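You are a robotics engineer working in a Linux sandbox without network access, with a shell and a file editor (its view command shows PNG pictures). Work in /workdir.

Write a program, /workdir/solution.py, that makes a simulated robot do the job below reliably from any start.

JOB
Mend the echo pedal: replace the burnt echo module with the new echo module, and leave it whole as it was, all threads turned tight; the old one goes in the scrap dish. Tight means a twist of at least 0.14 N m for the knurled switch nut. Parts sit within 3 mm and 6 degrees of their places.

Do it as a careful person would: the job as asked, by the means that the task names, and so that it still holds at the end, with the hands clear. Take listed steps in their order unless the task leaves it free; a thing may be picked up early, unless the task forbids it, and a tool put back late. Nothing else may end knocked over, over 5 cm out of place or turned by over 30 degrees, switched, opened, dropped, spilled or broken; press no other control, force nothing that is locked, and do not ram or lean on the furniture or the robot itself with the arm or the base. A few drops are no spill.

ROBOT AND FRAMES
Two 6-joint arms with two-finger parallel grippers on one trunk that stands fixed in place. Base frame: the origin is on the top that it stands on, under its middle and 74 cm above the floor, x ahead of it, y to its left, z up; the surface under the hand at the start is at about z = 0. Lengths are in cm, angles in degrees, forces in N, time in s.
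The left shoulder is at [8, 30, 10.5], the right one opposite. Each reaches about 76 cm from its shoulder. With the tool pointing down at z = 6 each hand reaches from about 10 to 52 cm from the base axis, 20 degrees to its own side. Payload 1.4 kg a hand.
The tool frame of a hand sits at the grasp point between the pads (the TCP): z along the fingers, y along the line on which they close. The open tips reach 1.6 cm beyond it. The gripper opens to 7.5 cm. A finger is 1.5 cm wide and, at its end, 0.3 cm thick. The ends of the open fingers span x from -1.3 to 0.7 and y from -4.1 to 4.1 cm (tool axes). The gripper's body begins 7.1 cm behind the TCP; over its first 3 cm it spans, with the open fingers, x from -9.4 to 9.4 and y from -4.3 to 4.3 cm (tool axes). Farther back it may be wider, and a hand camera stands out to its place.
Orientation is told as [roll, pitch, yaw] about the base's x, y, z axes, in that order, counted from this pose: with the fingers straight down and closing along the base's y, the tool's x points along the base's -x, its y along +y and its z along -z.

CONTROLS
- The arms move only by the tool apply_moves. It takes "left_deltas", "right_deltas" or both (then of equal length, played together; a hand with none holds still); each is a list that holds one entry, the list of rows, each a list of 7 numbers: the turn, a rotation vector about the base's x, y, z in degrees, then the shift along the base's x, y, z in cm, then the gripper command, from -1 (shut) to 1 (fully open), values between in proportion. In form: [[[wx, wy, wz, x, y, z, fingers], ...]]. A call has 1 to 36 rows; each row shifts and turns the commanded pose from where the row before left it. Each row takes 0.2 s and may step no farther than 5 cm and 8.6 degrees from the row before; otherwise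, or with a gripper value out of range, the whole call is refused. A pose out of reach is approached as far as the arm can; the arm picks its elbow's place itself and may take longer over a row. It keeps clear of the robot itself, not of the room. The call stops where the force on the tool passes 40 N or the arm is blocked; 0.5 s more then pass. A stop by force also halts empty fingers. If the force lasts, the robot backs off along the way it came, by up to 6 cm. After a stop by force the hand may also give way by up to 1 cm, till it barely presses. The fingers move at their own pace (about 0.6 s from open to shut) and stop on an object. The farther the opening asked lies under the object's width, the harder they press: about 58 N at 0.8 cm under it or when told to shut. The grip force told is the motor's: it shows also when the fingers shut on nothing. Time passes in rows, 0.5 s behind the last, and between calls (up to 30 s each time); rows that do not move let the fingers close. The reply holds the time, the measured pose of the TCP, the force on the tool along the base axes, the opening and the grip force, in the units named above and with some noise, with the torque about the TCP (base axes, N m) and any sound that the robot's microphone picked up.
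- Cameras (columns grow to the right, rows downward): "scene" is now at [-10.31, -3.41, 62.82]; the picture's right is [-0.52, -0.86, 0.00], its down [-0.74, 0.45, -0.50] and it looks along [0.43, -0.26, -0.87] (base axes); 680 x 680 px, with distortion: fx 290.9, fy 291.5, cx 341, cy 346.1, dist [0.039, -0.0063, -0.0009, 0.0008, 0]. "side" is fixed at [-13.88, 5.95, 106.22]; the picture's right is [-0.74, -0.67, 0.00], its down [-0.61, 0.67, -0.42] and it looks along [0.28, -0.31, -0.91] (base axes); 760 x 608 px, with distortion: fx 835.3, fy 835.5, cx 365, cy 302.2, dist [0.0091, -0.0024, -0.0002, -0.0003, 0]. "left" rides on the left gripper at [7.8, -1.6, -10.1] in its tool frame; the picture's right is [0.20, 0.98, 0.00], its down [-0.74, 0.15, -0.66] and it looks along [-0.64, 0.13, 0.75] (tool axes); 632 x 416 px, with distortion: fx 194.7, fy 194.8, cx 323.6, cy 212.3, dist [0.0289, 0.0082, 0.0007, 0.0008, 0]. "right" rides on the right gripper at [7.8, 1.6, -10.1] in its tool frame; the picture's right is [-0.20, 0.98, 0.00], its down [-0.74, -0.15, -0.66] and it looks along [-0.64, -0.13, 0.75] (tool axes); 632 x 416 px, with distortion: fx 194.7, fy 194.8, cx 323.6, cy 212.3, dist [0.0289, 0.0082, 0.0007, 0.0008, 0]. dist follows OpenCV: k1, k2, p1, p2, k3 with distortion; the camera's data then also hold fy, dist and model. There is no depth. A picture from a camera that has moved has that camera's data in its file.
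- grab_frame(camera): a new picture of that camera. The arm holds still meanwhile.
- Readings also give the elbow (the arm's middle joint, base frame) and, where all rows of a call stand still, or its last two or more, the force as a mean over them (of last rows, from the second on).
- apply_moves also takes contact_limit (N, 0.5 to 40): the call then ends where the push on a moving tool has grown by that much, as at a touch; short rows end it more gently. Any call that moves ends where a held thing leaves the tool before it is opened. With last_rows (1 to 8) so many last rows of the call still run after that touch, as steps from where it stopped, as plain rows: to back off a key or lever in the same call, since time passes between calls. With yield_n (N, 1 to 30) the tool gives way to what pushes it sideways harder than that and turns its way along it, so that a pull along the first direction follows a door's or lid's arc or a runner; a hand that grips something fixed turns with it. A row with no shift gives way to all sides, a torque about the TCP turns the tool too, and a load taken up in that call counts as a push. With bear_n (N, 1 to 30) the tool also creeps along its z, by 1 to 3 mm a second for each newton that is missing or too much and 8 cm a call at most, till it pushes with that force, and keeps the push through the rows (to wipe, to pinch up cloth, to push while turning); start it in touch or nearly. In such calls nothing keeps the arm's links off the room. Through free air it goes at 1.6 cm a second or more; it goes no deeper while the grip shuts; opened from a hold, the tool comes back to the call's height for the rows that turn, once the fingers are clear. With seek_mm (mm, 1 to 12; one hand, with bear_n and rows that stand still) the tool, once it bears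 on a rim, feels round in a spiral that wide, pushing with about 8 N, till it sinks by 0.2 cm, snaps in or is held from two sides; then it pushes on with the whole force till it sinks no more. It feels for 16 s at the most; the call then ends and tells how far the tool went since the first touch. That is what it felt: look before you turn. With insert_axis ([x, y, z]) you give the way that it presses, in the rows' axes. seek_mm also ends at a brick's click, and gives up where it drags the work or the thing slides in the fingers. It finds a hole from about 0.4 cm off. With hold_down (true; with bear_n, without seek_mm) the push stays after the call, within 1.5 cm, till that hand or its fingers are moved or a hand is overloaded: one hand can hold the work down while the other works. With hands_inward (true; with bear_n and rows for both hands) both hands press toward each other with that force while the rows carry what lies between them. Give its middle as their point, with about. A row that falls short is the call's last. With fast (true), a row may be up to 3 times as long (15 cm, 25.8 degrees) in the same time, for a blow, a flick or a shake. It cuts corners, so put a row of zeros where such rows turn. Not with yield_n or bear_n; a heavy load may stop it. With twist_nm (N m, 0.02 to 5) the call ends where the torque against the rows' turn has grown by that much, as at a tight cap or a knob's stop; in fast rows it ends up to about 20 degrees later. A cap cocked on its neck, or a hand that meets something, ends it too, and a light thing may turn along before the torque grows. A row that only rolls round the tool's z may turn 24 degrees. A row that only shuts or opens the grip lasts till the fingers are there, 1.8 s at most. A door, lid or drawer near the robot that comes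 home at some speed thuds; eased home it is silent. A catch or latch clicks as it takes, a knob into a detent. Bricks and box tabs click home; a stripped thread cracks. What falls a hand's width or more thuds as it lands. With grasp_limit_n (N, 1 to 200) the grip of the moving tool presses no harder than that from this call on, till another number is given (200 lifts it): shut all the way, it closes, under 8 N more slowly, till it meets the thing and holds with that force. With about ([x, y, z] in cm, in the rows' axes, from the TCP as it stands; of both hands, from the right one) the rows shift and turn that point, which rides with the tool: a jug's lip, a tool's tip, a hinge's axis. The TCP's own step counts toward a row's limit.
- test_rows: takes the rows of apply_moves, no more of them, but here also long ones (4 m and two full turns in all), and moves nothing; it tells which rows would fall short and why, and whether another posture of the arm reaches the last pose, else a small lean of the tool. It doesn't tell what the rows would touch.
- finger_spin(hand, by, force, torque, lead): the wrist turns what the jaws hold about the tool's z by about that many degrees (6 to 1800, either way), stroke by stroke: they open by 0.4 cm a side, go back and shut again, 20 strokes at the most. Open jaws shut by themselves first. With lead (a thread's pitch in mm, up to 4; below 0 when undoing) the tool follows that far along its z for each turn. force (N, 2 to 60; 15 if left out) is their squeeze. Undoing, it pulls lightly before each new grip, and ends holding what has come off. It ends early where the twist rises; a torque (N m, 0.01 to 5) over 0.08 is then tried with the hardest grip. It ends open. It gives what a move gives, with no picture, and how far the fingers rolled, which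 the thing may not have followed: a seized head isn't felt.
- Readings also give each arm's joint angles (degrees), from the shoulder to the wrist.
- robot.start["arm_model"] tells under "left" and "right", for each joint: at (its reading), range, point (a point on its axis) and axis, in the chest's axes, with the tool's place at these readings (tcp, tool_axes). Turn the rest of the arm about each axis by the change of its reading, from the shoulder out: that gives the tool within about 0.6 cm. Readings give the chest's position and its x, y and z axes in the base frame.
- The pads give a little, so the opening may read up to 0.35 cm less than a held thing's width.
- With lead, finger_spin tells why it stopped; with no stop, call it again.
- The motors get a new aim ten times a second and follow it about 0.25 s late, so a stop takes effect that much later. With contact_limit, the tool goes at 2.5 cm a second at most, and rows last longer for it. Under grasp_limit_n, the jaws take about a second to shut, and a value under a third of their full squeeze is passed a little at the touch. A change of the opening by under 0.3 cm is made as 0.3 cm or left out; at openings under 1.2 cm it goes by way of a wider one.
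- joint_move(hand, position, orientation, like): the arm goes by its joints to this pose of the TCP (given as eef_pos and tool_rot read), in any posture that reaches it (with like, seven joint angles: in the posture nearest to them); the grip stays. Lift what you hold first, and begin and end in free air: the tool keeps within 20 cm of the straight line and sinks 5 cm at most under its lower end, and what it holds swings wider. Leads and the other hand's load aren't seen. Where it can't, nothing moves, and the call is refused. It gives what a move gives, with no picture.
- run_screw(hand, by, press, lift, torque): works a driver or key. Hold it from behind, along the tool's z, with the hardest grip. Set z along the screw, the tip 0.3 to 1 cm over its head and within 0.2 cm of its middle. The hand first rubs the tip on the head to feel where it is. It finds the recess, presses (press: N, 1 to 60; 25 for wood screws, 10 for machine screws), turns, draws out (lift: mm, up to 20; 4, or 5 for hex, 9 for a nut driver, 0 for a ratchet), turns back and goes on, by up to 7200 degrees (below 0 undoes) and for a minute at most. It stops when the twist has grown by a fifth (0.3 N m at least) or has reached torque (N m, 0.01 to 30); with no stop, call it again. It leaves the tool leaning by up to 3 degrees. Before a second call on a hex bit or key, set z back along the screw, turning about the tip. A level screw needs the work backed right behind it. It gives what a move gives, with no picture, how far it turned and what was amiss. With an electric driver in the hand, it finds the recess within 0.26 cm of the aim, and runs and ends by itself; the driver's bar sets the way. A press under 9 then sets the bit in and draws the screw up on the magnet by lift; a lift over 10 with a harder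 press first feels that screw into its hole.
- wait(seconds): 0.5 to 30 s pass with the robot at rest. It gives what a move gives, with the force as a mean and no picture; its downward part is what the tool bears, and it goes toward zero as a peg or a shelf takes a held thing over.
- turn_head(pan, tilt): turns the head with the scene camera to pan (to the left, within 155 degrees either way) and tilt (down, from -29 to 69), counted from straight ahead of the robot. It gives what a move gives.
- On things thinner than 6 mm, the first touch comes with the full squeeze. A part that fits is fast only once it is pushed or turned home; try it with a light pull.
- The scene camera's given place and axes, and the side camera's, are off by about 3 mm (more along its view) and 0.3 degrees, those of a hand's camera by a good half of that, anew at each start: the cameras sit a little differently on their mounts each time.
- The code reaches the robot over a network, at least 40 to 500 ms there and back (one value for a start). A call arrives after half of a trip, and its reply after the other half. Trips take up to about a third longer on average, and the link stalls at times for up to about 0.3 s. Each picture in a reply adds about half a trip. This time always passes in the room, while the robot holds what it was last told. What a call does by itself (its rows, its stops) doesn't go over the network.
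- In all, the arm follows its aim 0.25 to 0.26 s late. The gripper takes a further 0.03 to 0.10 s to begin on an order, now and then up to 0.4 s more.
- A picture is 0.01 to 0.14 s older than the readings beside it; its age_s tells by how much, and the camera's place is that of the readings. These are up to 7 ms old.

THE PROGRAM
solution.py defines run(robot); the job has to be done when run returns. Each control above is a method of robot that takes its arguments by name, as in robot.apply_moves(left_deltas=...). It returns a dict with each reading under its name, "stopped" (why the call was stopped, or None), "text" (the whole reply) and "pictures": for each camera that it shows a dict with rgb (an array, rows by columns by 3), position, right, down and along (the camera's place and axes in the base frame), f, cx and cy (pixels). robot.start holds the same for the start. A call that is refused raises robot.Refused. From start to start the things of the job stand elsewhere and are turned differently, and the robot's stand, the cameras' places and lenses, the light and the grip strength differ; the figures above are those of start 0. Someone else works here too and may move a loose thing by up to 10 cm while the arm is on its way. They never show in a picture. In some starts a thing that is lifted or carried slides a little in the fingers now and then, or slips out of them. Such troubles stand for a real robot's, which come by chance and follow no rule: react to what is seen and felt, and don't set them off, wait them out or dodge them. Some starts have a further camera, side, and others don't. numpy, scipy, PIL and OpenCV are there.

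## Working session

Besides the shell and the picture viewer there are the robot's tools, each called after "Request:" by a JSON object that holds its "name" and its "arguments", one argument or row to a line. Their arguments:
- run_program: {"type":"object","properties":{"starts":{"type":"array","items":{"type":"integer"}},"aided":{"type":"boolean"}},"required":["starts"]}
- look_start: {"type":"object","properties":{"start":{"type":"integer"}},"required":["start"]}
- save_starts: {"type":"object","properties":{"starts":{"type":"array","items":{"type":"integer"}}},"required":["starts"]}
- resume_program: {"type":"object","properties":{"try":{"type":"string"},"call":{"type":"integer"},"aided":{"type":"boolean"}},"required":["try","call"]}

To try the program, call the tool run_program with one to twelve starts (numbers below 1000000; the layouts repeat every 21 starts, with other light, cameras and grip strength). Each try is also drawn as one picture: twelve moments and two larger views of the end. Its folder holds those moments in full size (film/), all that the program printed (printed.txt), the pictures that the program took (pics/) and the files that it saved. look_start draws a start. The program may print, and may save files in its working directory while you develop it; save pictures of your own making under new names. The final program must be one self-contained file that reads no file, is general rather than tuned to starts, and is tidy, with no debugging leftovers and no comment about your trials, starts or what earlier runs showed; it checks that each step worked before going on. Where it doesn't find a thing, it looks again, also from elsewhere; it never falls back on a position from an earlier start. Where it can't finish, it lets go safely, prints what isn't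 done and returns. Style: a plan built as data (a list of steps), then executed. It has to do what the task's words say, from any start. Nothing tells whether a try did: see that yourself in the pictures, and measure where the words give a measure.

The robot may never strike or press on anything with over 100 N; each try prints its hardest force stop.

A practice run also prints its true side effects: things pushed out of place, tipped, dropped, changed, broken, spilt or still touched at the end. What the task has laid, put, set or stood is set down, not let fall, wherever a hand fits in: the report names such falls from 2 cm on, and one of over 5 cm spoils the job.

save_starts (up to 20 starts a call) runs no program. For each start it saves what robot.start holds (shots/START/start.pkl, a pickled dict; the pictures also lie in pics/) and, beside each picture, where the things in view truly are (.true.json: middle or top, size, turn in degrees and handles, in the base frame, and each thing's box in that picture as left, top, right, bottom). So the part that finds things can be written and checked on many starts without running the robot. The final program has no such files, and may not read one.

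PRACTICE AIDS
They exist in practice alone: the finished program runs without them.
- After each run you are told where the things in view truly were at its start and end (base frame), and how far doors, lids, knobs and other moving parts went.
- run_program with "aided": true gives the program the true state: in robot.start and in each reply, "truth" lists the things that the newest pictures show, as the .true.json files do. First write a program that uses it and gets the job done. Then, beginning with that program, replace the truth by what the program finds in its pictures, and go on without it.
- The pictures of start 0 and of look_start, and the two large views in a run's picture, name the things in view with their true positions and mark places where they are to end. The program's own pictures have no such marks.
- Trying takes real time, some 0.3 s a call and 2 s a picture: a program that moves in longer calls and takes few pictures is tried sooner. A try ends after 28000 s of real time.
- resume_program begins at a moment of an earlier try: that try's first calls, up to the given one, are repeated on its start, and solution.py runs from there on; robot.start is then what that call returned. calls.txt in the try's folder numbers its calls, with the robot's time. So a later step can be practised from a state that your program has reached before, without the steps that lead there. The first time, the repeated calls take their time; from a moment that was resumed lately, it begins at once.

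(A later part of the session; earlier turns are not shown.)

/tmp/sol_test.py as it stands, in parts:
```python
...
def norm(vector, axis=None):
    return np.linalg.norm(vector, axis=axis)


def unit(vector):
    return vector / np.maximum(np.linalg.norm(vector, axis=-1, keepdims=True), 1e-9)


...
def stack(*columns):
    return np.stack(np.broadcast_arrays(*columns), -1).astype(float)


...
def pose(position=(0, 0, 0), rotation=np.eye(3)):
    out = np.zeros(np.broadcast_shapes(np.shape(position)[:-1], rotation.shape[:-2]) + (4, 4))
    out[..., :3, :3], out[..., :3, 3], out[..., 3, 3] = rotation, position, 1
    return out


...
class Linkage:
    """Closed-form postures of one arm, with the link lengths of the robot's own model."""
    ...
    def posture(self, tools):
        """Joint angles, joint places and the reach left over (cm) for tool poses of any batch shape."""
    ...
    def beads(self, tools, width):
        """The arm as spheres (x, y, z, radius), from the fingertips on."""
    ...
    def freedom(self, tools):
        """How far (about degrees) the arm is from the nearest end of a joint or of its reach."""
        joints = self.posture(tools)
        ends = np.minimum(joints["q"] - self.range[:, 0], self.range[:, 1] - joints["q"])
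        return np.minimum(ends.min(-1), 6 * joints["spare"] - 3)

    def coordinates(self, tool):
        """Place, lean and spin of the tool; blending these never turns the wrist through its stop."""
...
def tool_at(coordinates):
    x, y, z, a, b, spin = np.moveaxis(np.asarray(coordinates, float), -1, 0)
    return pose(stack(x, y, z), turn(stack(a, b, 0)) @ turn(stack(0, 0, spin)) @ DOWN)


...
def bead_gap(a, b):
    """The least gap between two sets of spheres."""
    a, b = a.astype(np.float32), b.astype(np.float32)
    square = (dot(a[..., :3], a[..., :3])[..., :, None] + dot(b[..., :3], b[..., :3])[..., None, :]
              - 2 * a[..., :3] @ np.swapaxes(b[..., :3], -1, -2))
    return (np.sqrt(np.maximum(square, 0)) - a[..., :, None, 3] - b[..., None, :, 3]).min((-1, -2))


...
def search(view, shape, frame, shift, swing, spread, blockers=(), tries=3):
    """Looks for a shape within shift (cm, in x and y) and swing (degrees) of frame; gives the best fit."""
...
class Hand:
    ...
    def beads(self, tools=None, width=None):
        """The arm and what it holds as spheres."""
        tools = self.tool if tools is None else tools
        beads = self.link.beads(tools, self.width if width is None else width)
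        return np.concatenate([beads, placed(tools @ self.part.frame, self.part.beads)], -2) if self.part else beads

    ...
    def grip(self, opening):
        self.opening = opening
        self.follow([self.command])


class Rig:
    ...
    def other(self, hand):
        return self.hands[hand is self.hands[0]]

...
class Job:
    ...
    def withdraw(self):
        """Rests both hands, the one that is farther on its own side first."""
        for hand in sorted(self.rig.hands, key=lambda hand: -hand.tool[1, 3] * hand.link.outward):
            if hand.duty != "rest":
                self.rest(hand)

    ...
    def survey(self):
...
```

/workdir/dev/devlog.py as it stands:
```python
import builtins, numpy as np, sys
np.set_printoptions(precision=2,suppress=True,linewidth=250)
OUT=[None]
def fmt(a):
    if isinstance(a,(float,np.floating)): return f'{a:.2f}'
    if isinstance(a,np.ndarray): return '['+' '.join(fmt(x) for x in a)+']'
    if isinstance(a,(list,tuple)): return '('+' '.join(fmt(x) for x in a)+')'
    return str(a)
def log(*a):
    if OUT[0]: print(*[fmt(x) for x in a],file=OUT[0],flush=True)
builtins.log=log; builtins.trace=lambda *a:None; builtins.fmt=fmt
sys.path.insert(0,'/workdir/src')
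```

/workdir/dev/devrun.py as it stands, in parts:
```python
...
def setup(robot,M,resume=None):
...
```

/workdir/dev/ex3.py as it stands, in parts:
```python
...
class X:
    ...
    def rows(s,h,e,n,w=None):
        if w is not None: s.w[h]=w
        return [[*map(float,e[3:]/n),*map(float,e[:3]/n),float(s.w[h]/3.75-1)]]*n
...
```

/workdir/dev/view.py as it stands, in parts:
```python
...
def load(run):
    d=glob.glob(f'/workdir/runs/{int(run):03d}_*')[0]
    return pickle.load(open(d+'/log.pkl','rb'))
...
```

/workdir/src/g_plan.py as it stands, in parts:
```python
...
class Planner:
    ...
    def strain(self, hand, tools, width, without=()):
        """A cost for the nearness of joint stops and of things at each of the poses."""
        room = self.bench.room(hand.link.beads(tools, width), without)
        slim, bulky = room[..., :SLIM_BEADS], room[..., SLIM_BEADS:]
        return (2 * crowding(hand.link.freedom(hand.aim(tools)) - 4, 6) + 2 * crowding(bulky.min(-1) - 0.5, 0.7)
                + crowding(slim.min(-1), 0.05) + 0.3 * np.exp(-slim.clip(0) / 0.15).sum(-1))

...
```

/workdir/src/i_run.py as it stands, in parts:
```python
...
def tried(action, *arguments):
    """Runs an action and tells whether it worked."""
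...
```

```bash
cd /workdir; grep -E "==|!!|TROUBLE|best|spot|lift test" runs/036_start3/out.txt | cut -c1-200 | head -90
```

```text
0 == survey
6 spot pedal ((0.73 406.70 [23.50 -16.53 -0.36]) (0.94 406.20 [23.47 -16.52 -0.28]))
6 spot spares dish ((0.92 169.90 [19.39 0.13 -0.94]))
6 spot scrap dish ()
7 spot scrap dish ()
9 spot scrap dish ()
10 spot scrap dish ()
13 spot scrap dish ((0.94 157.00 [14.53 -47.10 0.22]))
13 == calibrate left
20 == calibrate right
27 == pull_off knob 3
27 best right [103.26 -4.57 -3.66 -1.32 25.90 -23.48 -94.15] 6.61
56    !! apply_moves (heard: pop)
56 == park knob 3
73 == pull_off knob 2
73 best left [-109.79 15.09 0.97 0.94 7.19 27.67 89.00] 5.25
103    !! apply_moves (heard: pop)
106 == park knob 2
119 == pull_off knob 1
119 best left [107.90 22.58 -2.34 -0.74 16.59 27.93 53.05] 4.76
147    !! apply_moves (heard: pop)
157 TROUBLE pull_off the knob 1 is not on its seat
161 == park knob 1
162 spot knob 1 ()
163 spot knob 1 ()
164 spot knob 1 ()
165 spot knob 1 ((0.78 39.50 [14.64 -19.70 0.00]))
165 == unscrew nut
165 best right [109.80 159.33 -6.60 -1.42 5.27 -24.26 -96.34] 4.06
261 lift test 0.11
271 lift test 0.15
281 lift test 0.08
291 lift test 0.54
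292 lift test 1.54
294 == park nut
308 == lift_off cover
308 best right [-174.01 -1.08 -0.11] 0.15
326 == park cover
335 == pull_off burnt module
335 best right [15.74 20.37 -1.64 -1.18 17.54 -23.39 -89.61] 6.16
338 TROUBLE pull_off the pedal is not where it was
340 spot pedal ()
341 spot pedal ()
342 spot pedal ()
344 spot pedal ()
345 spot pedal ()
348 spot pedal ()
349 spot pedal ()
352 spot pedal ()
353 spot pedal ()
356 spot pedal ()
357 spot pedal ()
360 spot pedal ()
361 spot pedal ()
364 spot pedal ()
365 spot pedal ()
365 TROUBLE pull_off the pedal is not in sight
367 spot pedal ()
368 spot pedal ()
369 spot pedal ()
372 spot pedal ()
373 spot pedal ()
376 spot pedal ()
377 spot pedal ()
380 spot pedal ()
381 spot pedal ()
384 spot pedal ()
385 spot pedal ()
388 spot pedal ()
389 spot pedal ()
392 spot pedal ()
393 spot pedal ()
393 TROUBLE pull_off the pedal is not in sight
395 spot pedal ()
396 spot pedal ()
397 spot pedal ()
400 spot pedal ()
401 spot pedal ()
404 spot pedal ()
405 spot pedal ()
408 spot pedal ()
409 spot pedal ()
412 spot pedal ()
413 spot pedal ()
416 spot pedal ()
417 spot pedal ()
420 spot pedal ()
421 spot pedal ()
421 TROUBLE pull_off the pedal is not in sight
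423 spot pedal ()
```

```bash
cd /workdir; cat > dev/probe.py <<'E'
import sys,pickle,time; sys.path.insert(0,'/workdir/dev')
import devrun, i_run as M
from i_run import *
def rows_of(hand,aims):
    cur=hand.command; rows=[]
    for a in aims:
        s=gap(a,cur); cur=a; rows.append([*map(float,s[[3,4,5,0,1,2]]),-1.0 if hand.opening<1 else 0.0])
    return rows
def run(robot):
    job,_=devrun.setup(robot,M); job.survey(); rng=np.random.default_rng(int(abs(robot.start['left_eef_pos'][0])*1000)); out=[]; t0=time.time()
    def sample(hand,n,centre=None):
        s=hand.link.outward
        if centre is None:
            c=stack(rng.uniform(2,30,n),s*rng.uniform(-32,55,n),rng.uniform(-4,14,n),rng.normal(0,24,n),rng.normal(0,24,n),rng.uniform(-180,180,n))
        else:
            c=stack(*(centre+rng.normal(0,2.5,(n,3))).T,rng.normal(0,22,n),rng.normal(0,22,n),rng.uniform(-180,180,n))
        c=c[hand.link.freedom(tool_at(c))>3]
        return np.array([hand.link.coordinates(t) for t in tool_at(c)])
    def danger(hand,c,arm):
        t=tool_at(c); b=hand.link.beads(t,hand.width); other=job.rig.other(hand); ob=other.link.beads(other.read,other.width)
        if arm: return bead_gap(b,ob)
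        j=hand.link.posture(t); sh=np.linspace(0,1,6)[:,None]
        own=j['shoulder'][:,None]*(1-sh)+j['elbow'][:,None]*sh; own=np.concatenate([own,np.broadcast_to(hand.link.base*[1,1,0.4],(len(c),1,3))],1); own=stack(*np.moveaxis(own,-1,0),4.5)
        mast=np.array([(-0.2*z,0,z,4.5) for z in range(0,45,4)]+[(*other.link.base[:2],z,4.5) for z in (2,6,10)])
        return np.minimum(np.minimum(bead_gap(b[:,:-10],own),bead_gap(b,mast)),bead_gap(b,ob))
    def probe(hand,count,centre=None):
        c=sample(hand,6000,centre); d=danger(hand,c,centre is not None); bad=c[(d<-0.5)&(d>-4)]; good=sample(hand,6000,None if centre is None else centre+[0,4*hand.link.outward,3]); good=good[danger(hand,good,False)>(6 if centre is None else 4.5)]
        if len(bad)==0 or len(good)==0: return
        here=hand.link.coordinates(hand.command); other=job.rig.other(hand)
        for b in bad[:count]:
            g=good[np.argmin(norm((good-b)*[1,1,1,.25,.25,.15],1))]
            up=g.copy(); up[2]=max(up[2],13); mid=(here+up)/2; mid[0]=max(mid[0],26); mid[2]=16
            pts=np.vstack([np.linspace(here,mid,3)[1:],np.linspace(mid,up,3)[1:],np.linspace(g,b,16)]); aims=tool_at(pts)
            try: r=robot.test_rows(**{hand.side+'_deltas':[rows_of(hand,aims)]})
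            except robot.Refused as e: log('refused',e); continue
            out.append(dict(side=hand.side,aims=aims,text=r['text'],other=other.read,other_width=other.width,width=hand.width,arm=centre is not None))
        log('probed',hand.side,len(out),time.time()-t0)
        pickle.dump(dict(start={k:v for k,v in robot.start.items() if k!='truth'},data=out),open('probe.pkl','wb'))
    for h in job.rig.hands: h.grip(0.0)
    for h in job.rig.hands: probe(h,90)
    for k in range(6):
        h=job.rig.hands[k%2]; o=job.rig.other(h)
        c=sample(h,3000); c=c[(c[:,2]>9)&(c[:,2]<12)&(c[:,0]>14)&(c[:,0]<26)&(np.abs(c[:,1])<18)]; c=c[job.planner.strain(h,tool_at(c),0.3)<3][0]
        if tried(job.travel,h,tool_at(c),0.0):
            o.grip(3.75 if k>2 else 0.0); probe(o,25,h.read[:3,3]); o.grip(0.0)
    job.withdraw()
E
cat > solution.py <<'E'
import sys; sys.path.insert(0,'/workdir/dev')
from probe import run
E
python -c "import solution"
```

```text
(no output)
```

Request:
{"name": "run_program", "arguments": {
  "starts": [1,4]
}}

```text
start 1: the program ran to its end; ended at 175 s after 314 calls; force stops 0; side effects: none; picture: runs/037_start1/film.png
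truly, at the start (base frame, cm): echo pedal base middle [13.1, -10.9, 2.7], turned -133.0 degrees; echo pedal cover middle [13.1, -10.9, 2.2], turned -133.0 degrees; new echo module middle [15.5, 9.5, 1.3], turned -96.0 degrees; knurled switch nut middle [8.8, -15.4, 4.1], turned -133.0 degrees; pedal knob middle [17.4, -6.4, 4.6], turned -133.0 degrees; pedal knob middle [15.2, -8.7, 4.6], turned -133.0 degrees; pedal knob middle [13.0, -11.0, 4.6], turned -133.0 degrees; scrap dish top [20.9, -41.7, 0.4], turned -111.0 degrees; patch lead middle [34.7, 33.7, 0.7]; power plug middle [46.7, 31.6, 0.9], turned -90.0 degrees; echo pedal leaflet middle [43.3, -24.4, 13.3], turned -76.0 degrees; power plug middle [46.7, 35.6, 0.9], turned -90.0 degrees; power plug middle [46.7, 38.8, 0.9], turned -90.0 degrees; patch lead middle [34.7, 40.9, 0.7]; patch plug middle [24.8, 31.6, 1.1], turned -90.0 degrees; patch lead tray middle [31.2, 40.8, 0.5], turned -90.0 degrees
truly, at the end (base frame, cm): echo pedal base middle [13.1, -10.9, 2.7], turned -133.0 degrees; echo pedal cover middle [13.1, -10.9, 2.2], turned -133.0 degrees; new echo module middle [15.5, 9.5, 1.3], turned -96.0 degrees; knurled switch nut middle [8.8, -15.4, 4.1], turned -133.0 degrees; pedal knob middle [17.4, -6.4, 4.6], turned -133.0 degrees; pedal knob middle [15.2, -8.7, 4.6], turned -133.0 degrees; pedal knob middle [13.0, -11.0, 4.6], turned -133.0 degrees; scrap dish top [20.9, -41.7, 0.4], turned -111.0 degrees; scrap dish middle [20.9, -41.7, 0.7], turned -111.0 degrees; patch plug middle [24.8, 46.0, 1.1], turned -90.0 degrees; patch plug middle [24.8, 42.8, 1.1], turned -90.0 degrees; patch plug middle [24.8, 50.0, 1.1], turned -90.0 degrees; patch plug middle [24.8, 38.8, 1.1], turned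 -90.0 degrees; patch plug middle [24.8, 35.6, 1.1], turned -90.0 degrees; patch lead tray middle [31.2, 40.8, 0.5], turned -90.0 degrees; patch plug middle [24.8, 31.6, 1.1], turned -90.0 degrees

start 4: the program ran to its end; ended at 125 s after 370 calls; force stops 0; side effects: none; picture: runs/037_start4/film.png
truly, at the start (base frame, cm): echo pedal base middle [23.4, -19.7, 2.7], turned -61.0 degrees; echo pedal cover middle [23.4, -19.7, 2.2], turned -61.0 degrees; new echo module middle [16.4, 6.5, 1.3], turned -92.0 degrees; knurled switch nut middle [26.4, -25.3, 4.1], turned -61.0 degrees; pedal knob middle [20.4, -14.3, 4.6], turned -61.0 degrees; pedal knob middle [21.9, -17.1, 4.6], turned -61.0 degrees; pedal knob middle [23.5, -19.9, 4.6], turned -61.0 degrees; scrap dish top [19.5, -40.4, 0.4], turned -82.0 degrees; patch lead middle [34.7, 33.7, 0.7]; power plug middle [46.7, 31.6, 0.9], turned -90.0 degrees; power plug middle [46.7, 35.6, 0.9], turned -90.0 degrees; power plug middle [46.7, 38.8, 0.9], turned -90.0 degrees; patch lead middle [34.7, 40.9, 0.7]; patch plug middle [24.8, 31.6, 1.1], turned -90.0 degrees; patch lead tray middle [31.2, 40.8, 0.5], turned -90.0 degrees; power plug middle [46.7, 42.8, 0.9], turned -90.0 degrees
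truly, at the end (base frame, cm): echo pedal base middle [23.4, -19.7, 2.7], turned -61.0 degrees; echo pedal cover middle [23.4, -19.7, 2.2], turned -61.0 degrees; new echo module middle [16.4, 6.5, 1.3], turned -92.0 degrees; knurled switch nut middle [26.4, -25.3, 4.1], turned -61.0 degrees; pedal knob middle [20.4, -14.3, 4.6], turned -61.0 degrees; pedal knob middle [21.9, -17.1, 4.6], turned -61.0 degrees; pedal knob middle [23.5, -19.9, 4.6], turned -61.0 degrees; scrap dish top [19.5, -40.4, 0.4], turned -82.0 degrees; scrap dish middle [19.5, -40.4, 0.7], turned -82.0 degrees; patch plug middle [24.8, 42.8, 1.1], turned -90.0 degrees; patch plug middle [24.8, 46.0, 1.1], turned -90.0 degrees; patch plug middle [24.8, 38.8, 1.1], turned -90.0 degrees; patch plug middle [24.8, 50.0, 1.1], turned -90.0 degrees; patch plug middle [24.8, 35.6, 1.1], turned -90.0 degrees; patch lead tray middle [31.2, 40.8, 0.5], turned -90.0 degrees; patch plug middle [24.8, 31.6, 1.1], turned -90.0 degrees
```

```bash
cd /workdir; grep -E "probed|refused" runs/037_start*/out.txt | cut -c1-150 | head -20; python - <<'E'
import pickle,collections,re
for s in (1,4):
    D=pickle.load(open(f'runs/037_start{s}/probe.pkl','rb'))['data']
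    print(len(D)); 
    for d in D[:3]+D[-2:]: print(d['text'][:420].replace('\n',' | '))
    print(collections.Counter(m for d in D for m in set(re.findall(r'row \d+: ([^;)]*)',d['text']))).most_common(12))
E
```

```text
runs/037_start1/out.txt:8 probed left 90 31.27
runs/037_start1/out.txt:8 probed right 180 60.87
runs/037_start1/out.txt:10 probed right 205 77.07
runs/037_start1/out.txt:14 probed left 230 98.87
runs/037_start1/out.txt:18 probed right 255 119.61
runs/037_start1/out.txt:31 probed left 280 168.71
runs/037_start4/out.txt:15 probed left 90 18.79
runs/037_start4/out.txt:15 probed right 180 34.81
runs/037_start4/out.txt:18 probed right 205 47.60
runs/037_start4/out.txt:22 probed left 230 61.86
runs/037_start4/out.txt:26 probed right 255 80.43
runs/037_start4/out.txt:30 probed left 280 98.10
runs/037_start4/out.txt:34 probed right 305 119.49
runs/037_start4/out.txt:38 probed left 330 135.82
280
left hand would fall short: row 2, 13, 14, 15, 16, 17, 18, 19, 20 (row 2: joint 4 at its end (1 is at the shoulder); short by 2.1 cm and 5.0 degrees; no clear posture reaches the last pose from here)
left hand would fall short: row 2, 3, 4, 16, 17, 18, 19, 20 (row 2: joint 4 at its end (1 is at the shoulder); short by 3.2 cm and 10.0 degrees; no clear posture reaches the last pose from here)
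left hand would fall short: row 1, 2, 3, 4, 5, 11, 12, 13, 14, 15, 16, 17, 18, 19, 20 (row 1: joint 4 at its end (1 is at the shoulder); short by 0.6 cm and 3.0 degrees; no clear posture reaches the last pose from here)
left hand would fall short: row 11, 12, 13, 14, 15, 16, 17, 18, 19, 20 (row 11: the arm would meet the other arm; short by 0.8 cm and 4.0 degrees; no clear posture reaches the last pose from here; it does with the tool turned by [-22.0, -19.0, -7.0] degrees about the base axes)
left hand would fall short: row 20 (row 20: the arm would meet the other arm; short by 0.9 cm and 4.0 degrees; no clear posture reaches the last pose from here; it does with the tool turned by [-15.0, 2.0, -2.0] degrees about the base axes)
[('joint 4 at its end (1 is at the shoulder', 136), ("the arm would meet the robot's body", 78), ('the arm would meet the other arm', 45), ("the arm can't take that pose from this posture", 2)]
330
every row is in reach
left hand would fall short: row 2, 3, 4, 14, 15, 16, 17, 18, 19, 20 (row 2: joint 4 at its end (1 is at the shoulder); short by 8.5 cm and 16.0 degrees; no clear posture reaches the last pose from here; it does with the tool turned by [-15.0, 26.0, -3.0] degrees about the base axes)
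left hand would fall short: row 20 (row 20: the arm would meet the other arm; short by 0.5 cm and 6.0 degrees; no clear posture reaches the last pose from here; it does with the tool turned by [2.0, 14.0, -4.0] degrees about the base axes)
left hand would fall short: row 1, 2, 3 (row 1: joint 4 at its end (1 is at the shoulder); short by 3.7 cm and 3.0 degrees; another posture of the arm reaches the last pose)
left hand would fall short: row 1, 2, 3, 15, 16, 17, 18, 19, 20 (row 1: joint 4 at its end (1 is at the shoulder); short by 3.7 cm and 3.0 degrees; no clear posture reaches the last pose from here; it does with the tool turned by [-14.0, -6.0, 0.0] degrees about the base axes)
[('joint 4 at its end (1 is at the shoulder', 139), ("the arm would meet the robot's body", 78), ('the arm would meet the other arm', 65)]
```

```bash
cd /workdir; cat > dev/t_self.py <<'E'
import sys,pickle,re,glob,collections; sys.path.insert(0,'/workdir/dev'); import devlog
from i_run import *
def load():
    out=[]
    for f in glob.glob('/workdir/runs/*/probe.pkl'):
        P=pickle.load(open(f,'rb')); st=P['start']; chest=pose(st["chest position"],np.array(st["chest axes"],float).T)
        L={s:Linkage(st['arm_model'][s],chest) for s in ('left','right')}
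        for d in P['data']:
            m=re.search(r'fall short: row ([\d, ]+) \(row \d+: ([^;]*)',d['text']); bad=[int(x) for x in m[1].split(',')] if m else []
            l=L[d['side']]; o=L['right' if d['side']=='left' else 'left']; n=len(d['aims'])
            if 5 in bad or 6 in bad or l.freedom(d['aims'][4:]).min()<1: continue
            k=min([b for b in bad if b>6],default=n+1)
            out.append(dict(link=l,olink=o,free=d['aims'][k-2],hit=d['aims'][k-1] if k<=n else None,why=m[2] if m and bad[0]==k else '?',start=f,**d))
    return out
if __name__=='__main__':
    D=load(); print(len(D),collections.Counter((d['why'],d['hit'] is None,d['arm']) for d in D))
    print(D[0]['link'].base,D[0]['link'].range,D[0]['link'].beads(D[0]['free'],0.0).shape)
    rows=[]
    for d in D:
        if d['hit'] is None: continue
        l=d['link']; t=d['free']; b=l.beads(t,d['width']); j=l.posture(t); ob=d['olink'].beads(d['other'],d['other_width'])
        def near(a,c):
            g=norm(a[:,None,:3]-c[None,:,:3],-1)-a[:,None,3]-c[None,:,3]; i=np.unravel_index(g.argmin(),g.shape); return round(g.min(),1),int(i[0]),int(i[1])
        own=stack(*np.linspace(j['shoulder'],j['elbow'],11).T,4.5); base=np.array([(*l.base[:2],z,4.5) for z in (0,2,4,6,8,10)])
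        mast=np.array([(0,0,z,4.5) for z in range(0,45,2)]); obase=base*[1,-1,1,1]
        r=dict(own=near(b[:-10],own),base=near(b[:-10],base),mast=near(b,mast),obase=near(b,obase),other=near(b,ob),fore=near(b[:44],b[-10:-4]))
        k=min([k for k in r if k!='fore'],key=lambda k:r[k][0]); rows.append((d['why'][-10:],k,r[k],r['fore']))
    for key in sorted({r[:2] for r in rows}):
        v=[r[2] for r in rows if r[:2]==key]; print(key,len(v),np.percentile([x[0] for x in v],[0,10,50,90,100]).round(1),collections.Counter(x[1] for x in v).most_common(6),collections.Counter(x[2] for x in v).most_common(5))
E
python dev/t_self.py
```

```text
558 Counter({("the arm would meet the robot's body", False, False): 156, ('?', False, False): 108, ('the arm would meet the other arm', False, True): 97, ('?', False, True): 92, ('?', True, True): 60, ('?', True, False): 32, ('the arm would meet the other arm', False, False): 13})
[ 5.99 30.   10.47] [[-160.5  160.5]
 [ -88.   118. ]
 [   2.   175. ]
 [ -88.    88. ]
 [ -88.    88. ]
 [-118.   118. ]] (62, 4)
(' other arm', 'mast') 6 [-5.  -3.8 -0.9  0.6  1.3] [(54, 3), (55, 3)] [(14, 2), (13, 2), (16, 1), (17, 1)]
(' other arm', 'other') 104 [-3.2 -2.6 -1.3  0.3  1.4] [(42, 17), (39, 14), (45, 11), (31, 8), (48, 7), (32, 7)] [(45, 25), (41, 11), (39, 9), (42, 8), (32, 6)]
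('?', 'base') 5 [-1.1 -0.8  0.5  1.7  2.1] [(45, 2), (32, 1), (39, 1), (41, 1)] [(1, 3), (2, 2)]
('?', 'mast') 34 [-5.5 -4.  -1.7  1.1  4.9] [(45, 5), (54, 5), (48, 5), (56, 4), (30, 3), (39, 3)] [(6, 6), (4, 5), (13, 5), (14, 4), (9, 2)]
('?', 'obase') 2 [-1.1 -0.9 -0.1  0.8  1. ] [(9, 1), (2, 1)] [(5, 1), (3, 1)]
('?', 'other') 94 [-4.  -2.4 -0.8  0.4  1.7] [(45, 42), (32, 15), (35, 5), (38, 5), (48, 5), (41, 4)] [(48, 26), (42, 13), (41, 12), (49, 10), (43, 9)]
('?', 'own') 65 [-1.7 -0.8  0.3  3.6  6.2] [(45, 32), (41, 14), (24, 6), (39, 3), (32, 2), (35, 2)] [(0, 48), (3, 9), (2, 4), (1, 4)]
("bot's body", 'base') 5 [-0.4  0.1  2.4  5.5  6.8] [(45, 2), (41, 1), (32, 1), (39, 1)] [(1, 3), (3, 1), (2, 1)]
("bot's body", 'mast') 64 [-7.2 -4.6 -2.6  1.2  4.8] [(48, 17), (55, 9), (45, 8), (56, 7), (30, 6), (50, 4)] [(15, 8), (13, 8), (14, 7), (11, 6), (6, 6)]
("bot's body", 'own') 87 [-1.6 -0.5  0.3  2.7  5.7] [(45, 41), (41, 15), (39, 8), (43, 4), (32, 4), (38, 3)] [(0, 68), (2, 9), (3, 7), (1, 3)]
```

```bash
cd /workdir; cat > dev/t_self2.py <<'E'
from t_self import *
from scipy.optimize import least_squares
D=load()
S=[]
for d in D:
    for t,y in ((d['free'],1),(d['hit'],-1)):
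        if t is None: continue
        l=d['link']; j=l.posture(t); out=unit((j['cross']-l.base)*[1,1,0]); side=np.cross(UP,out)
        S.append(dict(y=y,b=l.beads(t,d['width']),ob=d['olink'].beads(d['other'],d['other_width']),sh=j['shoulder'],el=j['elbow'],out=out,side=side,base=l.base*[1,1,0],obase=d['olink'].base*[1,1,0],arm=d['arm'],why=d['why'],edge=d['hit'] is not None))
A={k:np.array([s[k] for s in S]) for k in S[0]}
groups=[range(0,30),range(30,42),range(42,45),[45],[46,47],[48,49],[50,51],range(52,58),range(58,62)]
G=np.zeros(62,int)
for k,g in enumerate(groups): G[list(g)]=k
def gaps(p):
    dr=p[:9][G]; b=A['b'].copy(); b[...,3]+=dr; ob=A['ob'].copy(); ob[...,3]+=dr
    arm=bead_gap(b,ob)
    own=[stack(*(A['sh']+A['out']*q[0]+A['side']*q[1]+UP*q[2]).T,q[3]) for q in p[9:21].reshape(3,4)]
    own+=[stack(*(A['sh']+(A['el']-A['sh'])*s).T,p[21]) for s in np.linspace(0.15,1,9)]
    own+=[stack(*(A['base']+[p[22],0,p[23]]).T,p[24])]
    own=bead_gap(b[:,:52],np.stack(own,1))
    z=np.arange(0,50,2.); mast=stack(p[25]+p[26]*z,0,z,p[27])
    mast=bead_gap(b,mast)
    return np.stack([arm,own,mast]).astype(float)
def res(p):
    f=gaps(p).min(0); return np.r_[np.maximum(-A['y']*f,0),0.15*(p-p0)]
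p0=np.r_[np.zeros(9),0,3,0,4.5,0,-3,0,4.5,0,0,-4,4.5,4.5,0,2,4.5,0,-0.1,4]
r=least_squares(res,p0,diff_step=None,x_scale=1,jac=lambda p:np.column_stack([(res(p+0.02*e*(0.03 if k==26 else 1))-res(p-0.02*e*(0.03 if k==26 else 1)))/(0.04*(0.03 if k==26 else 1)) for k,e in enumerate(np.eye(len(p)))]),loss='soft_l1',f_scale=0.7,max_nfev=25)
p=r.x; np.set_printoptions(suppress=True,precision=2,linewidth=150)
print('dr',p[:9],'\nshoulder',p[9:21].reshape(3,4),'upper',p[21],'base',p[22:25],'mast',p[25:])
g=gaps(p); f=g.min(0); k=g.argmin(0)
for c,n in enumerate(('arm','own','mast')):
    print(n,'hit',np.percentile(f[(A['y']<0)&(k==c)],[0,10,50,90,97,100]),'free',np.percentile(f[(A['y']>0)&(k==c)],[0,3,10,50]),((A['y']<0)&(k==c)).sum())
pickle.dump((p,A),open('/tmp/selffit.pkl','wb'))
E
cd dev; time python t_self2.py
```

```text
dr [-1.03 -1.09 -1.76 -0.84 -0.9   0.17  0.07 -0.33  2.37] 
shoulder [[ 1.24 -0.14 -0.48  4.52]
 [-2.03 -3.68 -4.16  5.84]
 [ 8.    0.45 -4.67  1.7 ]] upper 4.385388396212769 base [-0.14  1.99  4.35] mast [ 4.8  -0.44  2.58]
arm hit [-4.39 -1.54 -0.16  0.9   3.62  5.4 ] free [-3.75 -1.75 -0.78  0.39] 227
own hit [-2.97 -1.1  -0.36  0.68  1.59  2.96] free [-2.26 -0.98 -0.56  0.12] 166
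mast hit [-2.43 -1.18 -0.13  0.86  1.18  3.94] free [-1.65 -1.3  -0.56  0.36] 73
real	0m27.264s
user	0m27.033s
sys	0m2.215s
```

```bash
cd /workdir; python - <<'E'
import cv2,glob,numpy as np
fs=[f for n in range(0,14) for f in glob.glob(f'shots/{n}/pics/*side.png')][:4]; print(fs)
ims=[cv2.resize(cv2.imread(f),(700,560)) for f in fs]
cv2.imwrite('tmp/v.png',np.vstack([np.hstack(ims[:2]),np.hstack(ims[2:])]))
E
```

```text
['shots/0/pics/000_side.png', 'shots/1/pics/000_side.png', 'shots/2/pics/000_side.png', 'shots/3/pics/000_side.png']
```

View /workdir/tmp/v.png

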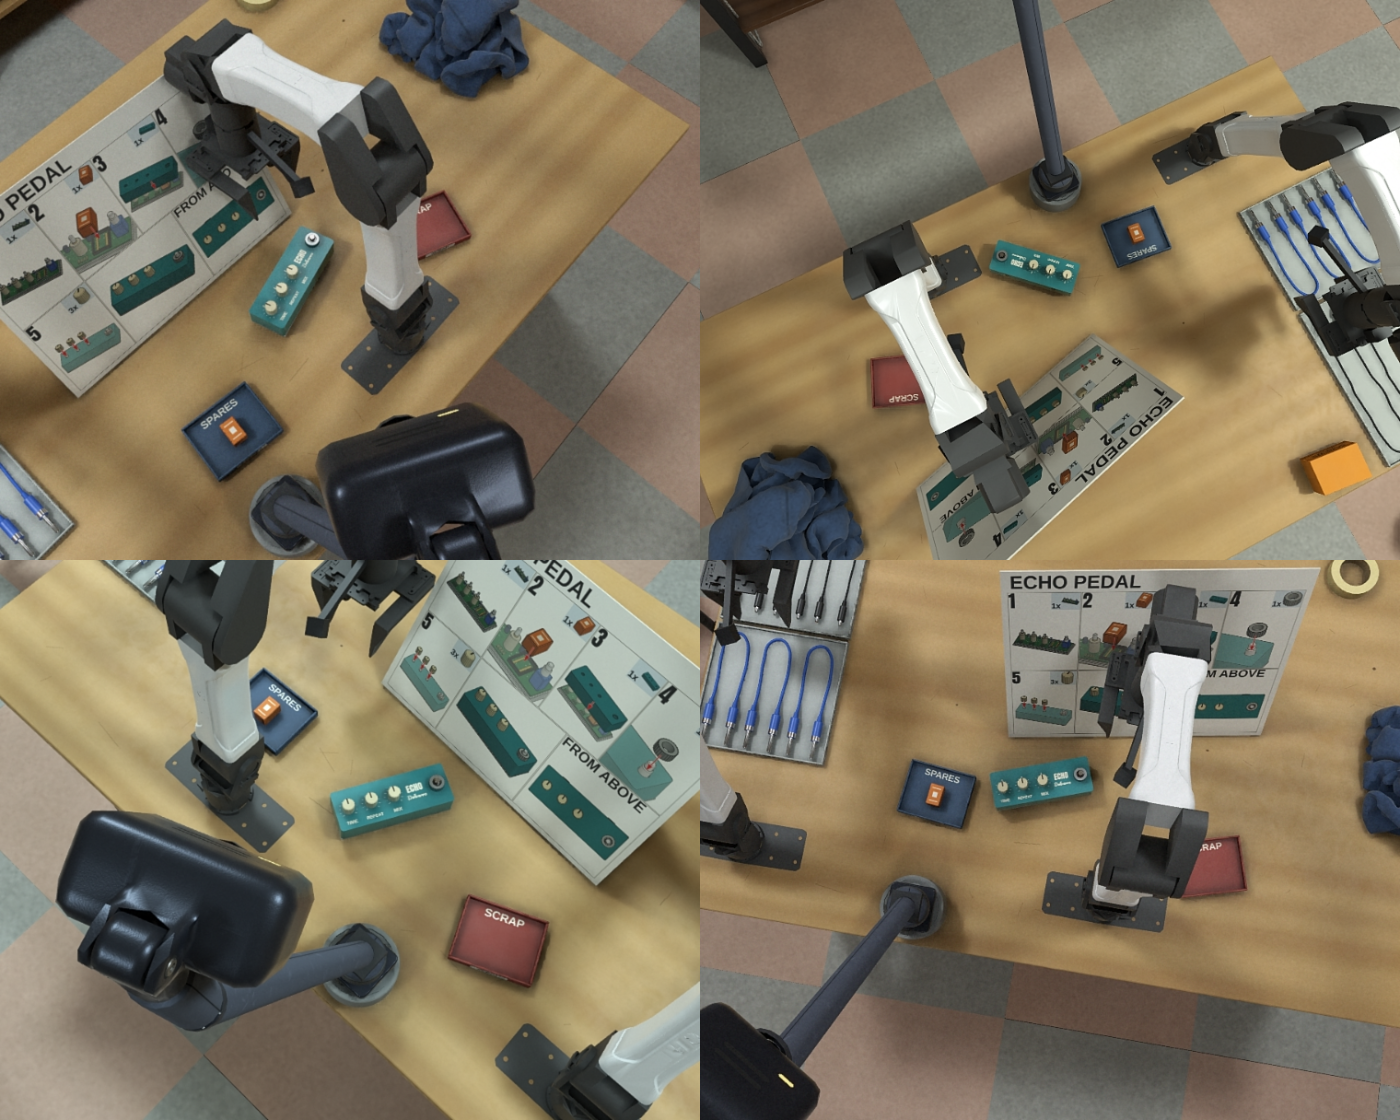

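```bash
cd /workdir; cat > dev/t_self2.py <<'E'
from t_self import *
from scipy.optimize import least_squares
D=load()
S=[]
for d in D:
    for t,y in ((d['free'],1),(d['hit'],-1)):
        if t is None: continue
        l=d['link']; j=l.posture(t); out=unit((j['cross']-l.base)*[1,1,0]); side=np.cross(UP,out)
        S.append(dict(t=t,q=j['q'],y=y,b=l.beads(t,d['width']),ob=d['olink'].beads(d['other'],d['other_width']),sh=j['shoulder'],el=j['elbow'],out=out,side=side,base=l.base*[1,1,0],obase=d['olink'].base*[1,1,0],arm=d['arm'],why=d['why'],edge=d['hit'] is not None))
A={k:np.array([s[k] for s in S]) for k in S[0]}
groups=[range(0,30),range(30,42),range(42,45),[45],[46,47],[48,49],[50,51],range(52,58),range(58,62)]
G=np.zeros(62,int)
for k,g in enumerate(groups): G[list(g)]=k
def box(b,c,h):
    q=np.abs(b[...,:3]-c[:,None])-h; return (norm(np.maximum(q,0),-1)+np.minimum(q.max(-1),0)-b[...,3]).min(-1)
def gaps(p):
    dr=p[:9][G]; b=A['b'].copy(); b[...,3]+=dr; ob=A['ob'].copy(); ob[...,3]+=dr
    arm=bead_gap(b,ob)
    own=[stack(*(A['sh']+A['out']*q[0]+UP*q[1]).T,q[2]) for q in p[9:15].reshape(2,3)]
    own+=[stack(*(A['sh']+(A['el']-A['sh'])*s).T,p[15]) for s in np.linspace(0.15,1,9)]
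    own=bead_gap(b[:,:52],np.stack(own,1))
    plate=np.minimum(*[box(b[:,:52],A[k]+[p[16],0,p[17]/2],np.array([p[18],p[19],p[17]/2])) for k in ('base','obase')])
    z=np.arange(0,60,2.); mast=stack(p[20]+p[21]*z/10,0,z,p[22])
    mast=bead_gap(b,np.vstack([mast,[0,0,p[23],p[24]]]))
    return np.stack([arm,own,plate,mast]).astype(float)
def res(p):
    f=gaps(p).min(0); return np.r_[np.maximum(-A['y']*f,0),0.4*(p-p0)]
p0=np.r_[np.zeros(9),0,0,4.5,-2,-5,4.5,4.2,0,1.5,4,10,0,-2,3,2,5]
r=least_squares(res,p0,jac=lambda p:np.column_stack([(res(p+0.05*e)-res(p-0.05*e))/0.1 for k,e in enumerate(np.eye(len(p)))]),loss='soft_l1',f_scale=0.7,max_nfev=25)
p=r.x; np.set_printoptions(suppress=True,precision=2,linewidth=170)
print('dr',p[:9],'\nshoulder',p[9:15],'upper',p[15],'plate',p[16:20],'mast',p[20:])
g=gaps(p); f=g.min(0); k=g.argmin(0)
for c,n in enumerate(('arm','own','plate','mast')):
    if ((A['y']<0)&(k==c)).any(): print(n,'hit',np.percentile(f[(A['y']<0)&(k==c)],[0,10,50,90,97,100]),'free',np.percentile(f[(A['y']>0)&(k==c)],[0,3,10,50]),((A['y']<0)&(k==c)).sum())
for i in np.argsort(A['y']*f)[:16]: print(A['y'][i],A['why'][i][-9:],g[:,i],A['t'][i][:3,3],A['q'][i].round(0),A['base'][i][1])
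pickle.dump((p,A),open('/tmp/selffit.pkl','wb'))
E
cd dev; time python t_self2.py; head -c 1500 ../runs/036_start1/calls.txt
```

```text
dr [-0.83 -1.15 -1.52 -0.94 -0.93  0.21 -0.   -1.07 -0.6 ] 
shoulder [ 0.72 -0.09  4.97 -1.31 -4.27  5.29] upper 4.351012825254298 plate [ 0.41  6.78  3.68 11.21] mast [ 3.12 -3.51  2.6   2.38  6.17]
arm hit [-2.87 -1.41 -0.17  0.56  1.1   1.4 ] free [-1.58 -0.86 -0.65  0.38] 204
own hit [-1.61 -1.   -0.36  0.35  0.62  1.18] free [-0.67 -0.49 -0.26  0.25] 106
plate hit [-2.14 -0.84 -0.25  0.41  0.81  1.65] free [-1.93 -0.89 -0.38  0.29] 86
mast hit [-1.91 -1.19 -0.3   0.68  1.3   1.56] free [-1.36 -0.64 -0.45  0.49] 70
1 ? [52.75  3.07 -1.93 25.17] [21.44 33.93  0.58] [ 60.  -3. 151.  53. -56.  81.] 30.0
-1 ? [40.81  3.09  1.65 10.56] [11.89 19.57 -1.97] [-30. -17. 156.  47.  -7. -66.] 29.99
1 ? [-1.58 16.87  8.87 15.27] [ 17.83 -13.37   8.46] [-62.  32.  79.  59. -20. -81.] 30.0
-1 ? [16.35 15.34 12.54  1.56] [ 7.33 -6.14  2.48] [-80.   8. 124.  32. -31. 105.] 30.0
1 ? [-1.45 16.87  9.46 16.06] [ 18.64 -14.63   8.76] [-64.  25.  89.  46. -12. -91.] 30.0
-1 other arm [ 1.4  15.86 17.96 14.57] [20.93  3.33 11.16] [-53.  19.  87.  79.  -5. -39.] 29.99
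1 ? [23.63 11.28  8.16 -1.36] [13.67 -4.32  4.95] [  97.   -0.  130.   54.  -26. -112.] -30.0
-1 ot's body [27.58 10.43 10.19  1.34] [12.63  3.25  6.51] [-99. -18. 146.  26.  24.  79.] 29.99
-1 ot's body [29.71  7.48  8.57  1.3 ] [10.07 -3.52  2.94] [ 99. -21. 154.  15. -14. -79.] -30.0
-1 ? [16.72 15.58 12.48  1.29] [ 8.68 -6.19  4.58] [-85.   4. 122.  35. -16. 107.] 30.0
-1 ? [ 1.21 16.87  5.02 12.31] [  4.25 -26.7   12.31] [-78.  44.  63.  37. -38. -77.] 29.99
-1 other arm [ 1.21 16.87  5.76 12.6 ] [ 23.77 -22.08   1.38] [-76.  41.  82.  20.   7.  40.] 30.0
-1 ? [ 1.19 16.88 19.24 14.73] [20.39  2.41 10.13] [ 54.   9. 103.  56.  12.  79.] -30.01
-1 ot's body [27.06  1.18  6.13  7.61] [20.33 19.25  9.3 ] [-80. -12. 137.  63.  47.   2.] 30.0
-1 other arm [ 1.18 16.87  8.16 11.73] [ 24.63 -26.79   1.68] [-77.  44.  84.  -2.  16.  10.] 30.0
-1 ? [ 6.39 16.87  1.17  2.26] [ 4.75 15.93 -2.77] [ 96.  38.  90.  41.   2. -89.] -30.0
1 1.6 s turn_head
2 1.8 s grab_frame
3 9.2 s apply_moves
4 11.8 s apply_moves
5 12.0 s grab_frame
6 12.3 s grab_frame
7 20.1 s apply_moves
8 20.4 s grab_frame
9 24.0 s apply_moves
10 24.2 s grab_frame
11 29.4 s apply_moves
12 29.6 s grab_frame
13 35.9 s apply_moves
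14 40.9 s apply_moves
15 41.1 s grab_frame
16 45.2 s apply_moves
17 45.4 s grab_frame
18 50.6 s apply_moves
19 50.8 s grab_frame
20 59.3 s apply_moves
21 66.5 s apply_moves
22 66.8 s grab_frame
23 68.3 s apply_moves
24 69.3 s apply_moves
25 70.2 s apply_moves
26 71.1 s apply_moves
27 71.3 s grab_frame
28 72.6 s apply_moves
29 73.5 s apply_moves
30 74.4 s apply_moves
31 76.0 s apply_moves
32 77.5 s apply_moves
33 79.5 s apply_moves
34 82.6 s apply_moves
35 82.8 s grab_frame
36 84.1 s apply_moves
37 85.1 s apply_moves
38 86.0 s apply_moves
39 86.9 s apply_moves
40 87.1 s grab_frame
41 88.5 s apply_moves
42 89.4 s apply_moves
43 90.4 s apply_moves
44 91.3 s apply_moves
45 92.8 s apply_moves
46 95.4 s apply_moves
47 96.3 s apply_moves
48 98.5 s apply_moves
49 100.6 s apply_moves
50 103.6 s apply_moves
51 103.8 s grab_frame
52 105.6 s apply_moves
53 106.7 s apply_moves
54 107.6 s apply_moves
55 108.5 s apply_moves
56 108.7 s grab_frame
57 110.1 s apply_moves
58 111.0 s apply_moves
59 112.5 s apply_moves
60 114.5 s apply_moves
61 116.6 s apply_moves
62 126.5 s apply_moves
63 130.3 s apply_moves
64 131.2 s apply_moves
65 134.2 s apply_moves
66 135.2 s apply_moves
real	0m26.799s
user	0m26.500s
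sys	0m1.603s
```

```bash
cd /workdir; awk '$1>=13 && $1<=29' runs/036_start0/out.txt | grep -v -E " (route|STATE) " | cut -c1-200 | head -40; awk '$1>=395 && $1<=411' runs/036_start0/out.txt | grep -v -E " (route|STATE|mount) " | cut -c1-200;  echo; awk '$1>=138 && $1<=161' runs/036_start3/out.txt | grep -v -E " (route|STATE|mount) " | cut -c1-200; awk '$1>=335 && $1<=338' runs/036_start3/out.txt | grep -v -E " (route|STATE|mount) " | cut -c1-200
```

```text
13 mount right 0.99 [-0.16 -0.12 0.13 0.01 0.02 -0.01]
13 spot scrap dish ((0.90 190.90 [14.37 -46.44 -0.92]))
13 == calibrate left
13 viewpoint left [-2.90 4.82 11.07 -27.70 -11.34 -76.10] 9.36
16 mount left 0.94 [-0.12 -0.02 0.41 0.06 0.02 0.00]
16 measure left pedal 0.41 346 13.66 [4.97 -1.13 1.19 0.28 -4.90 -0.57] [1.64 2.18 2.21 1.83 3.19 3.30]
16 measure left pedal 0.41 345 14.67 [4.93 -1.05 1.06 0.68 -4.06 -0.16] [1.67 2.20 2.21 1.83 3.19 3.86]
16 measure left pedal 0.46 349 16.44 [4.48 -0.66 0.38 2.87 1.49 2.25] [2.24 2.67 2.21 1.83 3.19 8.88]
16 viewpoint left [-4.18 5.27 9.41 -21.67 -2.12 -140.43] 8.24
18 mount left 0.97 [-0.10 -0.02 0.34 0.06 0.01 0.02]
18 measure left pedal 0.42 331 15.93 [4.47 -3.31 -0.08 -1.19 -3.24 -2.57] [1.60 2.16 2.20 1.84 3.19 3.31]
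18 measure left pedal 0.42 331 14.71 [4.48 -3.34 -0.09 -1.52 -3.21 -2.60] [1.63 2.18 2.20 1.84 3.19 3.87]
18 measure left pedal 0.47 331 7.98 [5.07 -3.30 0.09 -1.10 -1.51 -2.84] [2.21 2.64 2.20 1.84 3.19 8.89]
18 viewpoint left [1.41 8.40 9.28 -15.28 -10.55 -4.01] 8.16
20 mount left 0.98 [-0.11 -0.02 0.39 0.07 0.01 -0.02]
20 measure left pedal 0.34 394 15.05 [4.05 -1.30 -0.46 -1.89 -2.28 -0.69] [1.62 2.18 2.21 1.88 3.17 3.32]
20 measure left pedal 0.31 395 38.44 [7.28 -1.05 -1.28 0.74 -4.70 -0.88] [1.65 2.20 2.21 1.88 3.17 3.88]
20 measure left pedal 0.33 394 4.67 [3.83 -1.27 -0.32 -1.19 -1.19 -0.54] [2.23 2.67 2.21 1.88 3.17 8.89]
20 TROUBLE calibrate the pedal is not where it seemed to be
22 mount left 0.97 [-0.11 -0.02 0.40 0.06 0.01 -0.02]
22 spot pedal ()
23 spot pedal ((0.71 321.30 [22.54 -24.54 -0.22]) (0.90 275.50 [22.53 -24.55 -0.17]))
23 viewpoint left [-2.06 5.82 11.22 -28.06 -2.65 -72.87] 9.43
25 mount left 0.92 [-0.12 -0.02 0.40 0.05 0.02 -0.01]
25 measure left pedal 0.51 345 13.35 [5.13 -1.51 1.32 0.43 -6.16 -1.50] [1.64 2.19 2.21 1.86 3.19 3.33]
25 measure left pedal 0.90 315 7.18 [3.58 -1.89 2.78 0.28 -6.65 -1.70] [1.67 2.21 2.21 1.86 3.19 3.88]
25 viewpoint left [-4.54 6.97 11.17 -20.56 4.58 -138.56] 8.92
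27 mount left 0.88 [-0.11 -0.02 0.35 0.08 0.01 -0.02]
27 measure left pedal 0.88 394 7.46 [0.72 0.17 0.11 -0.06 -0.65 0.23] [0.31 0.43 0.30 0.78 0.58 0.67]
27 viewpoint left [1.79 5.55 9.49 -25.13 -5.46 -5.01] 8.31
29 measure left pedal 0.87 394 2.81 [0.14 0.06 -0.20 -0.46 0.12 0.45] [0.34 0.41 0.30 0.55 0.60 0.64]
29 == calibrate right
29 viewpoint right [0.97 -0.26 11.39 -0.48 -4.04 15.49] 5.52
395 settled left [-0.01 -0.03 -0.01 -0.34 -0.07 -0.16]
396 touch left [0.05 -0.04 0.49 -0.72 0.34 -0.47] [-4.10 5.80 1.60]
397 holding left [-2.30 -0.69 21.70] [-0.70 0.49 -0.79 1.14 1.75 -1.44]
399 measure right pedal 0.71 485 2.37 [-0.24 -0.44 -0.11 -0.50 0.30 0.38] [0.29 0.30 0.16 0.66 0.55 0.74]
401 settled right [0.05 -0.07 -0.03 -0.11 -0.18 -0.21]
402 measure right pedal 0.65 462 5.61 [0.02 -0.12 -0.01 0.04 0.24 -0.17] [0.15 0.18 0.10 0.49 0.40 0.29]
404 settled right [-0.01 -0.04 -0.04 -0.17 -0.19 0.10]
405 measure right pedal 0.67 435 1.16 [0.01 -0.05 0.00 0.02 0.09 -0.09] [0.13 0.15 0.09 0.44 0.36 0.25]
405 settled right [-0.05 0.01 -0.01 -0.13 -0.18 -0.02]
406 shut burnt module 3.80 3.40
407 TROUBLE pull_off the fingers did not get hold of the burnt module
411 best right [22.17 10.11 -2.39 -1.41 10.51 -35.41 -93.96] 8.74

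139 settled left [0.04 0.10 -0.12 0.11 -0.16 -0.01]
140 measure left pedal 0.79 145 0.22 [-0.01 -0.00 -0.03 0.04 -0.05 0.09] [0.18 0.07 0.20 0.46 0.57 0.36]
144 settled left [0.05 0.03 -0.07 0.43 -0.08 -0.01]
145 shut knob 1 1.54 1.70
146 pull [0.10 0.16 -2.36 2.20 -1.00 0.08] 0.14 [-3.90 3.50 -7.60] 1.54
147    !! apply_moves (heard: pop)
147 pull [0.24 0.19 -1.29 2.04 -1.24 0.10] 2.41 [-3.40 5.50 -2.20] 1.54
148 pull [0.23 0.33 -1.48 2.41 -0.97 0.11] 3.42 [0.50 -2.30 -0.70] 1.54
149 pull [0.09 0.31 -1.41 2.33 -1.03 -0.05] 4.69 [5.80 -7.10 1.60] 1.54
150 pull [0.30 0.36 -1.30 2.26 -1.08 0.09] 6.00 [-2.80 2.50 -1.80] 1.54
156 measure left pedal 0.59 160 0.78 [-0.14 0.12 -0.17 0.15 0.32 0.04] [0.33 0.21 0.31 0.48 0.68 0.36]
156 measure left pedal 0.60 160 0.40 [-0.13 0.11 -0.16 -0.03 0.30 -0.11] [0.44 0.37 0.31 0.48 0.68 2.03]
156 gauge knob 1 0.29 55.00 [-0.01 0.01 0.84 -0.01 -0.01 0.00] was 0.00
157 measure left pedal 0.60 159 0.09 [0.00 0.00 -0.03 -0.03 0.08 -0.01] [0.07 0.07 0.17 0.45 0.48 0.59]
157 gauge knob 1 0.29 55.00 [-0.01 0.01 0.85 -0.01 -0.01 0.00] was 0.00
157 TROUBLE pull_off the knob 1 is not on its seat
161 == park knob 1
335 measure right cover 0.97 212 2.38 [0.10 0.06 0.52 0.43 0.54 -0.01] [0.63 0.62 0.35 0.61 0.66 8.05]
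335 == pull_off burnt module
335 best right [15.74 20.37 -1.64 -1.18 17.54 -23.39 -89.61] 6.16
338 measure left pedal 0.57 486 3.58 [0.16 -0.18 0.17 0.30 0.08 -1.35] [0.33 0.54 0.42 0.53 0.76 0.88]
338 measure left pedal 0.57 486 1.17 [0.16 -0.18 0.17 0.14 0.05 -1.42] [0.44 0.62 0.42 0.53 0.76 2.18]
338 measure left pedal 0.57 486 0.67 [0.16 -0.18 0.17 0.16 0.07 -1.45] [1.56 1.62 0.42 0.53 0.76 8.29]
338 TROUBLE pull_off the pedal is not where it was
```

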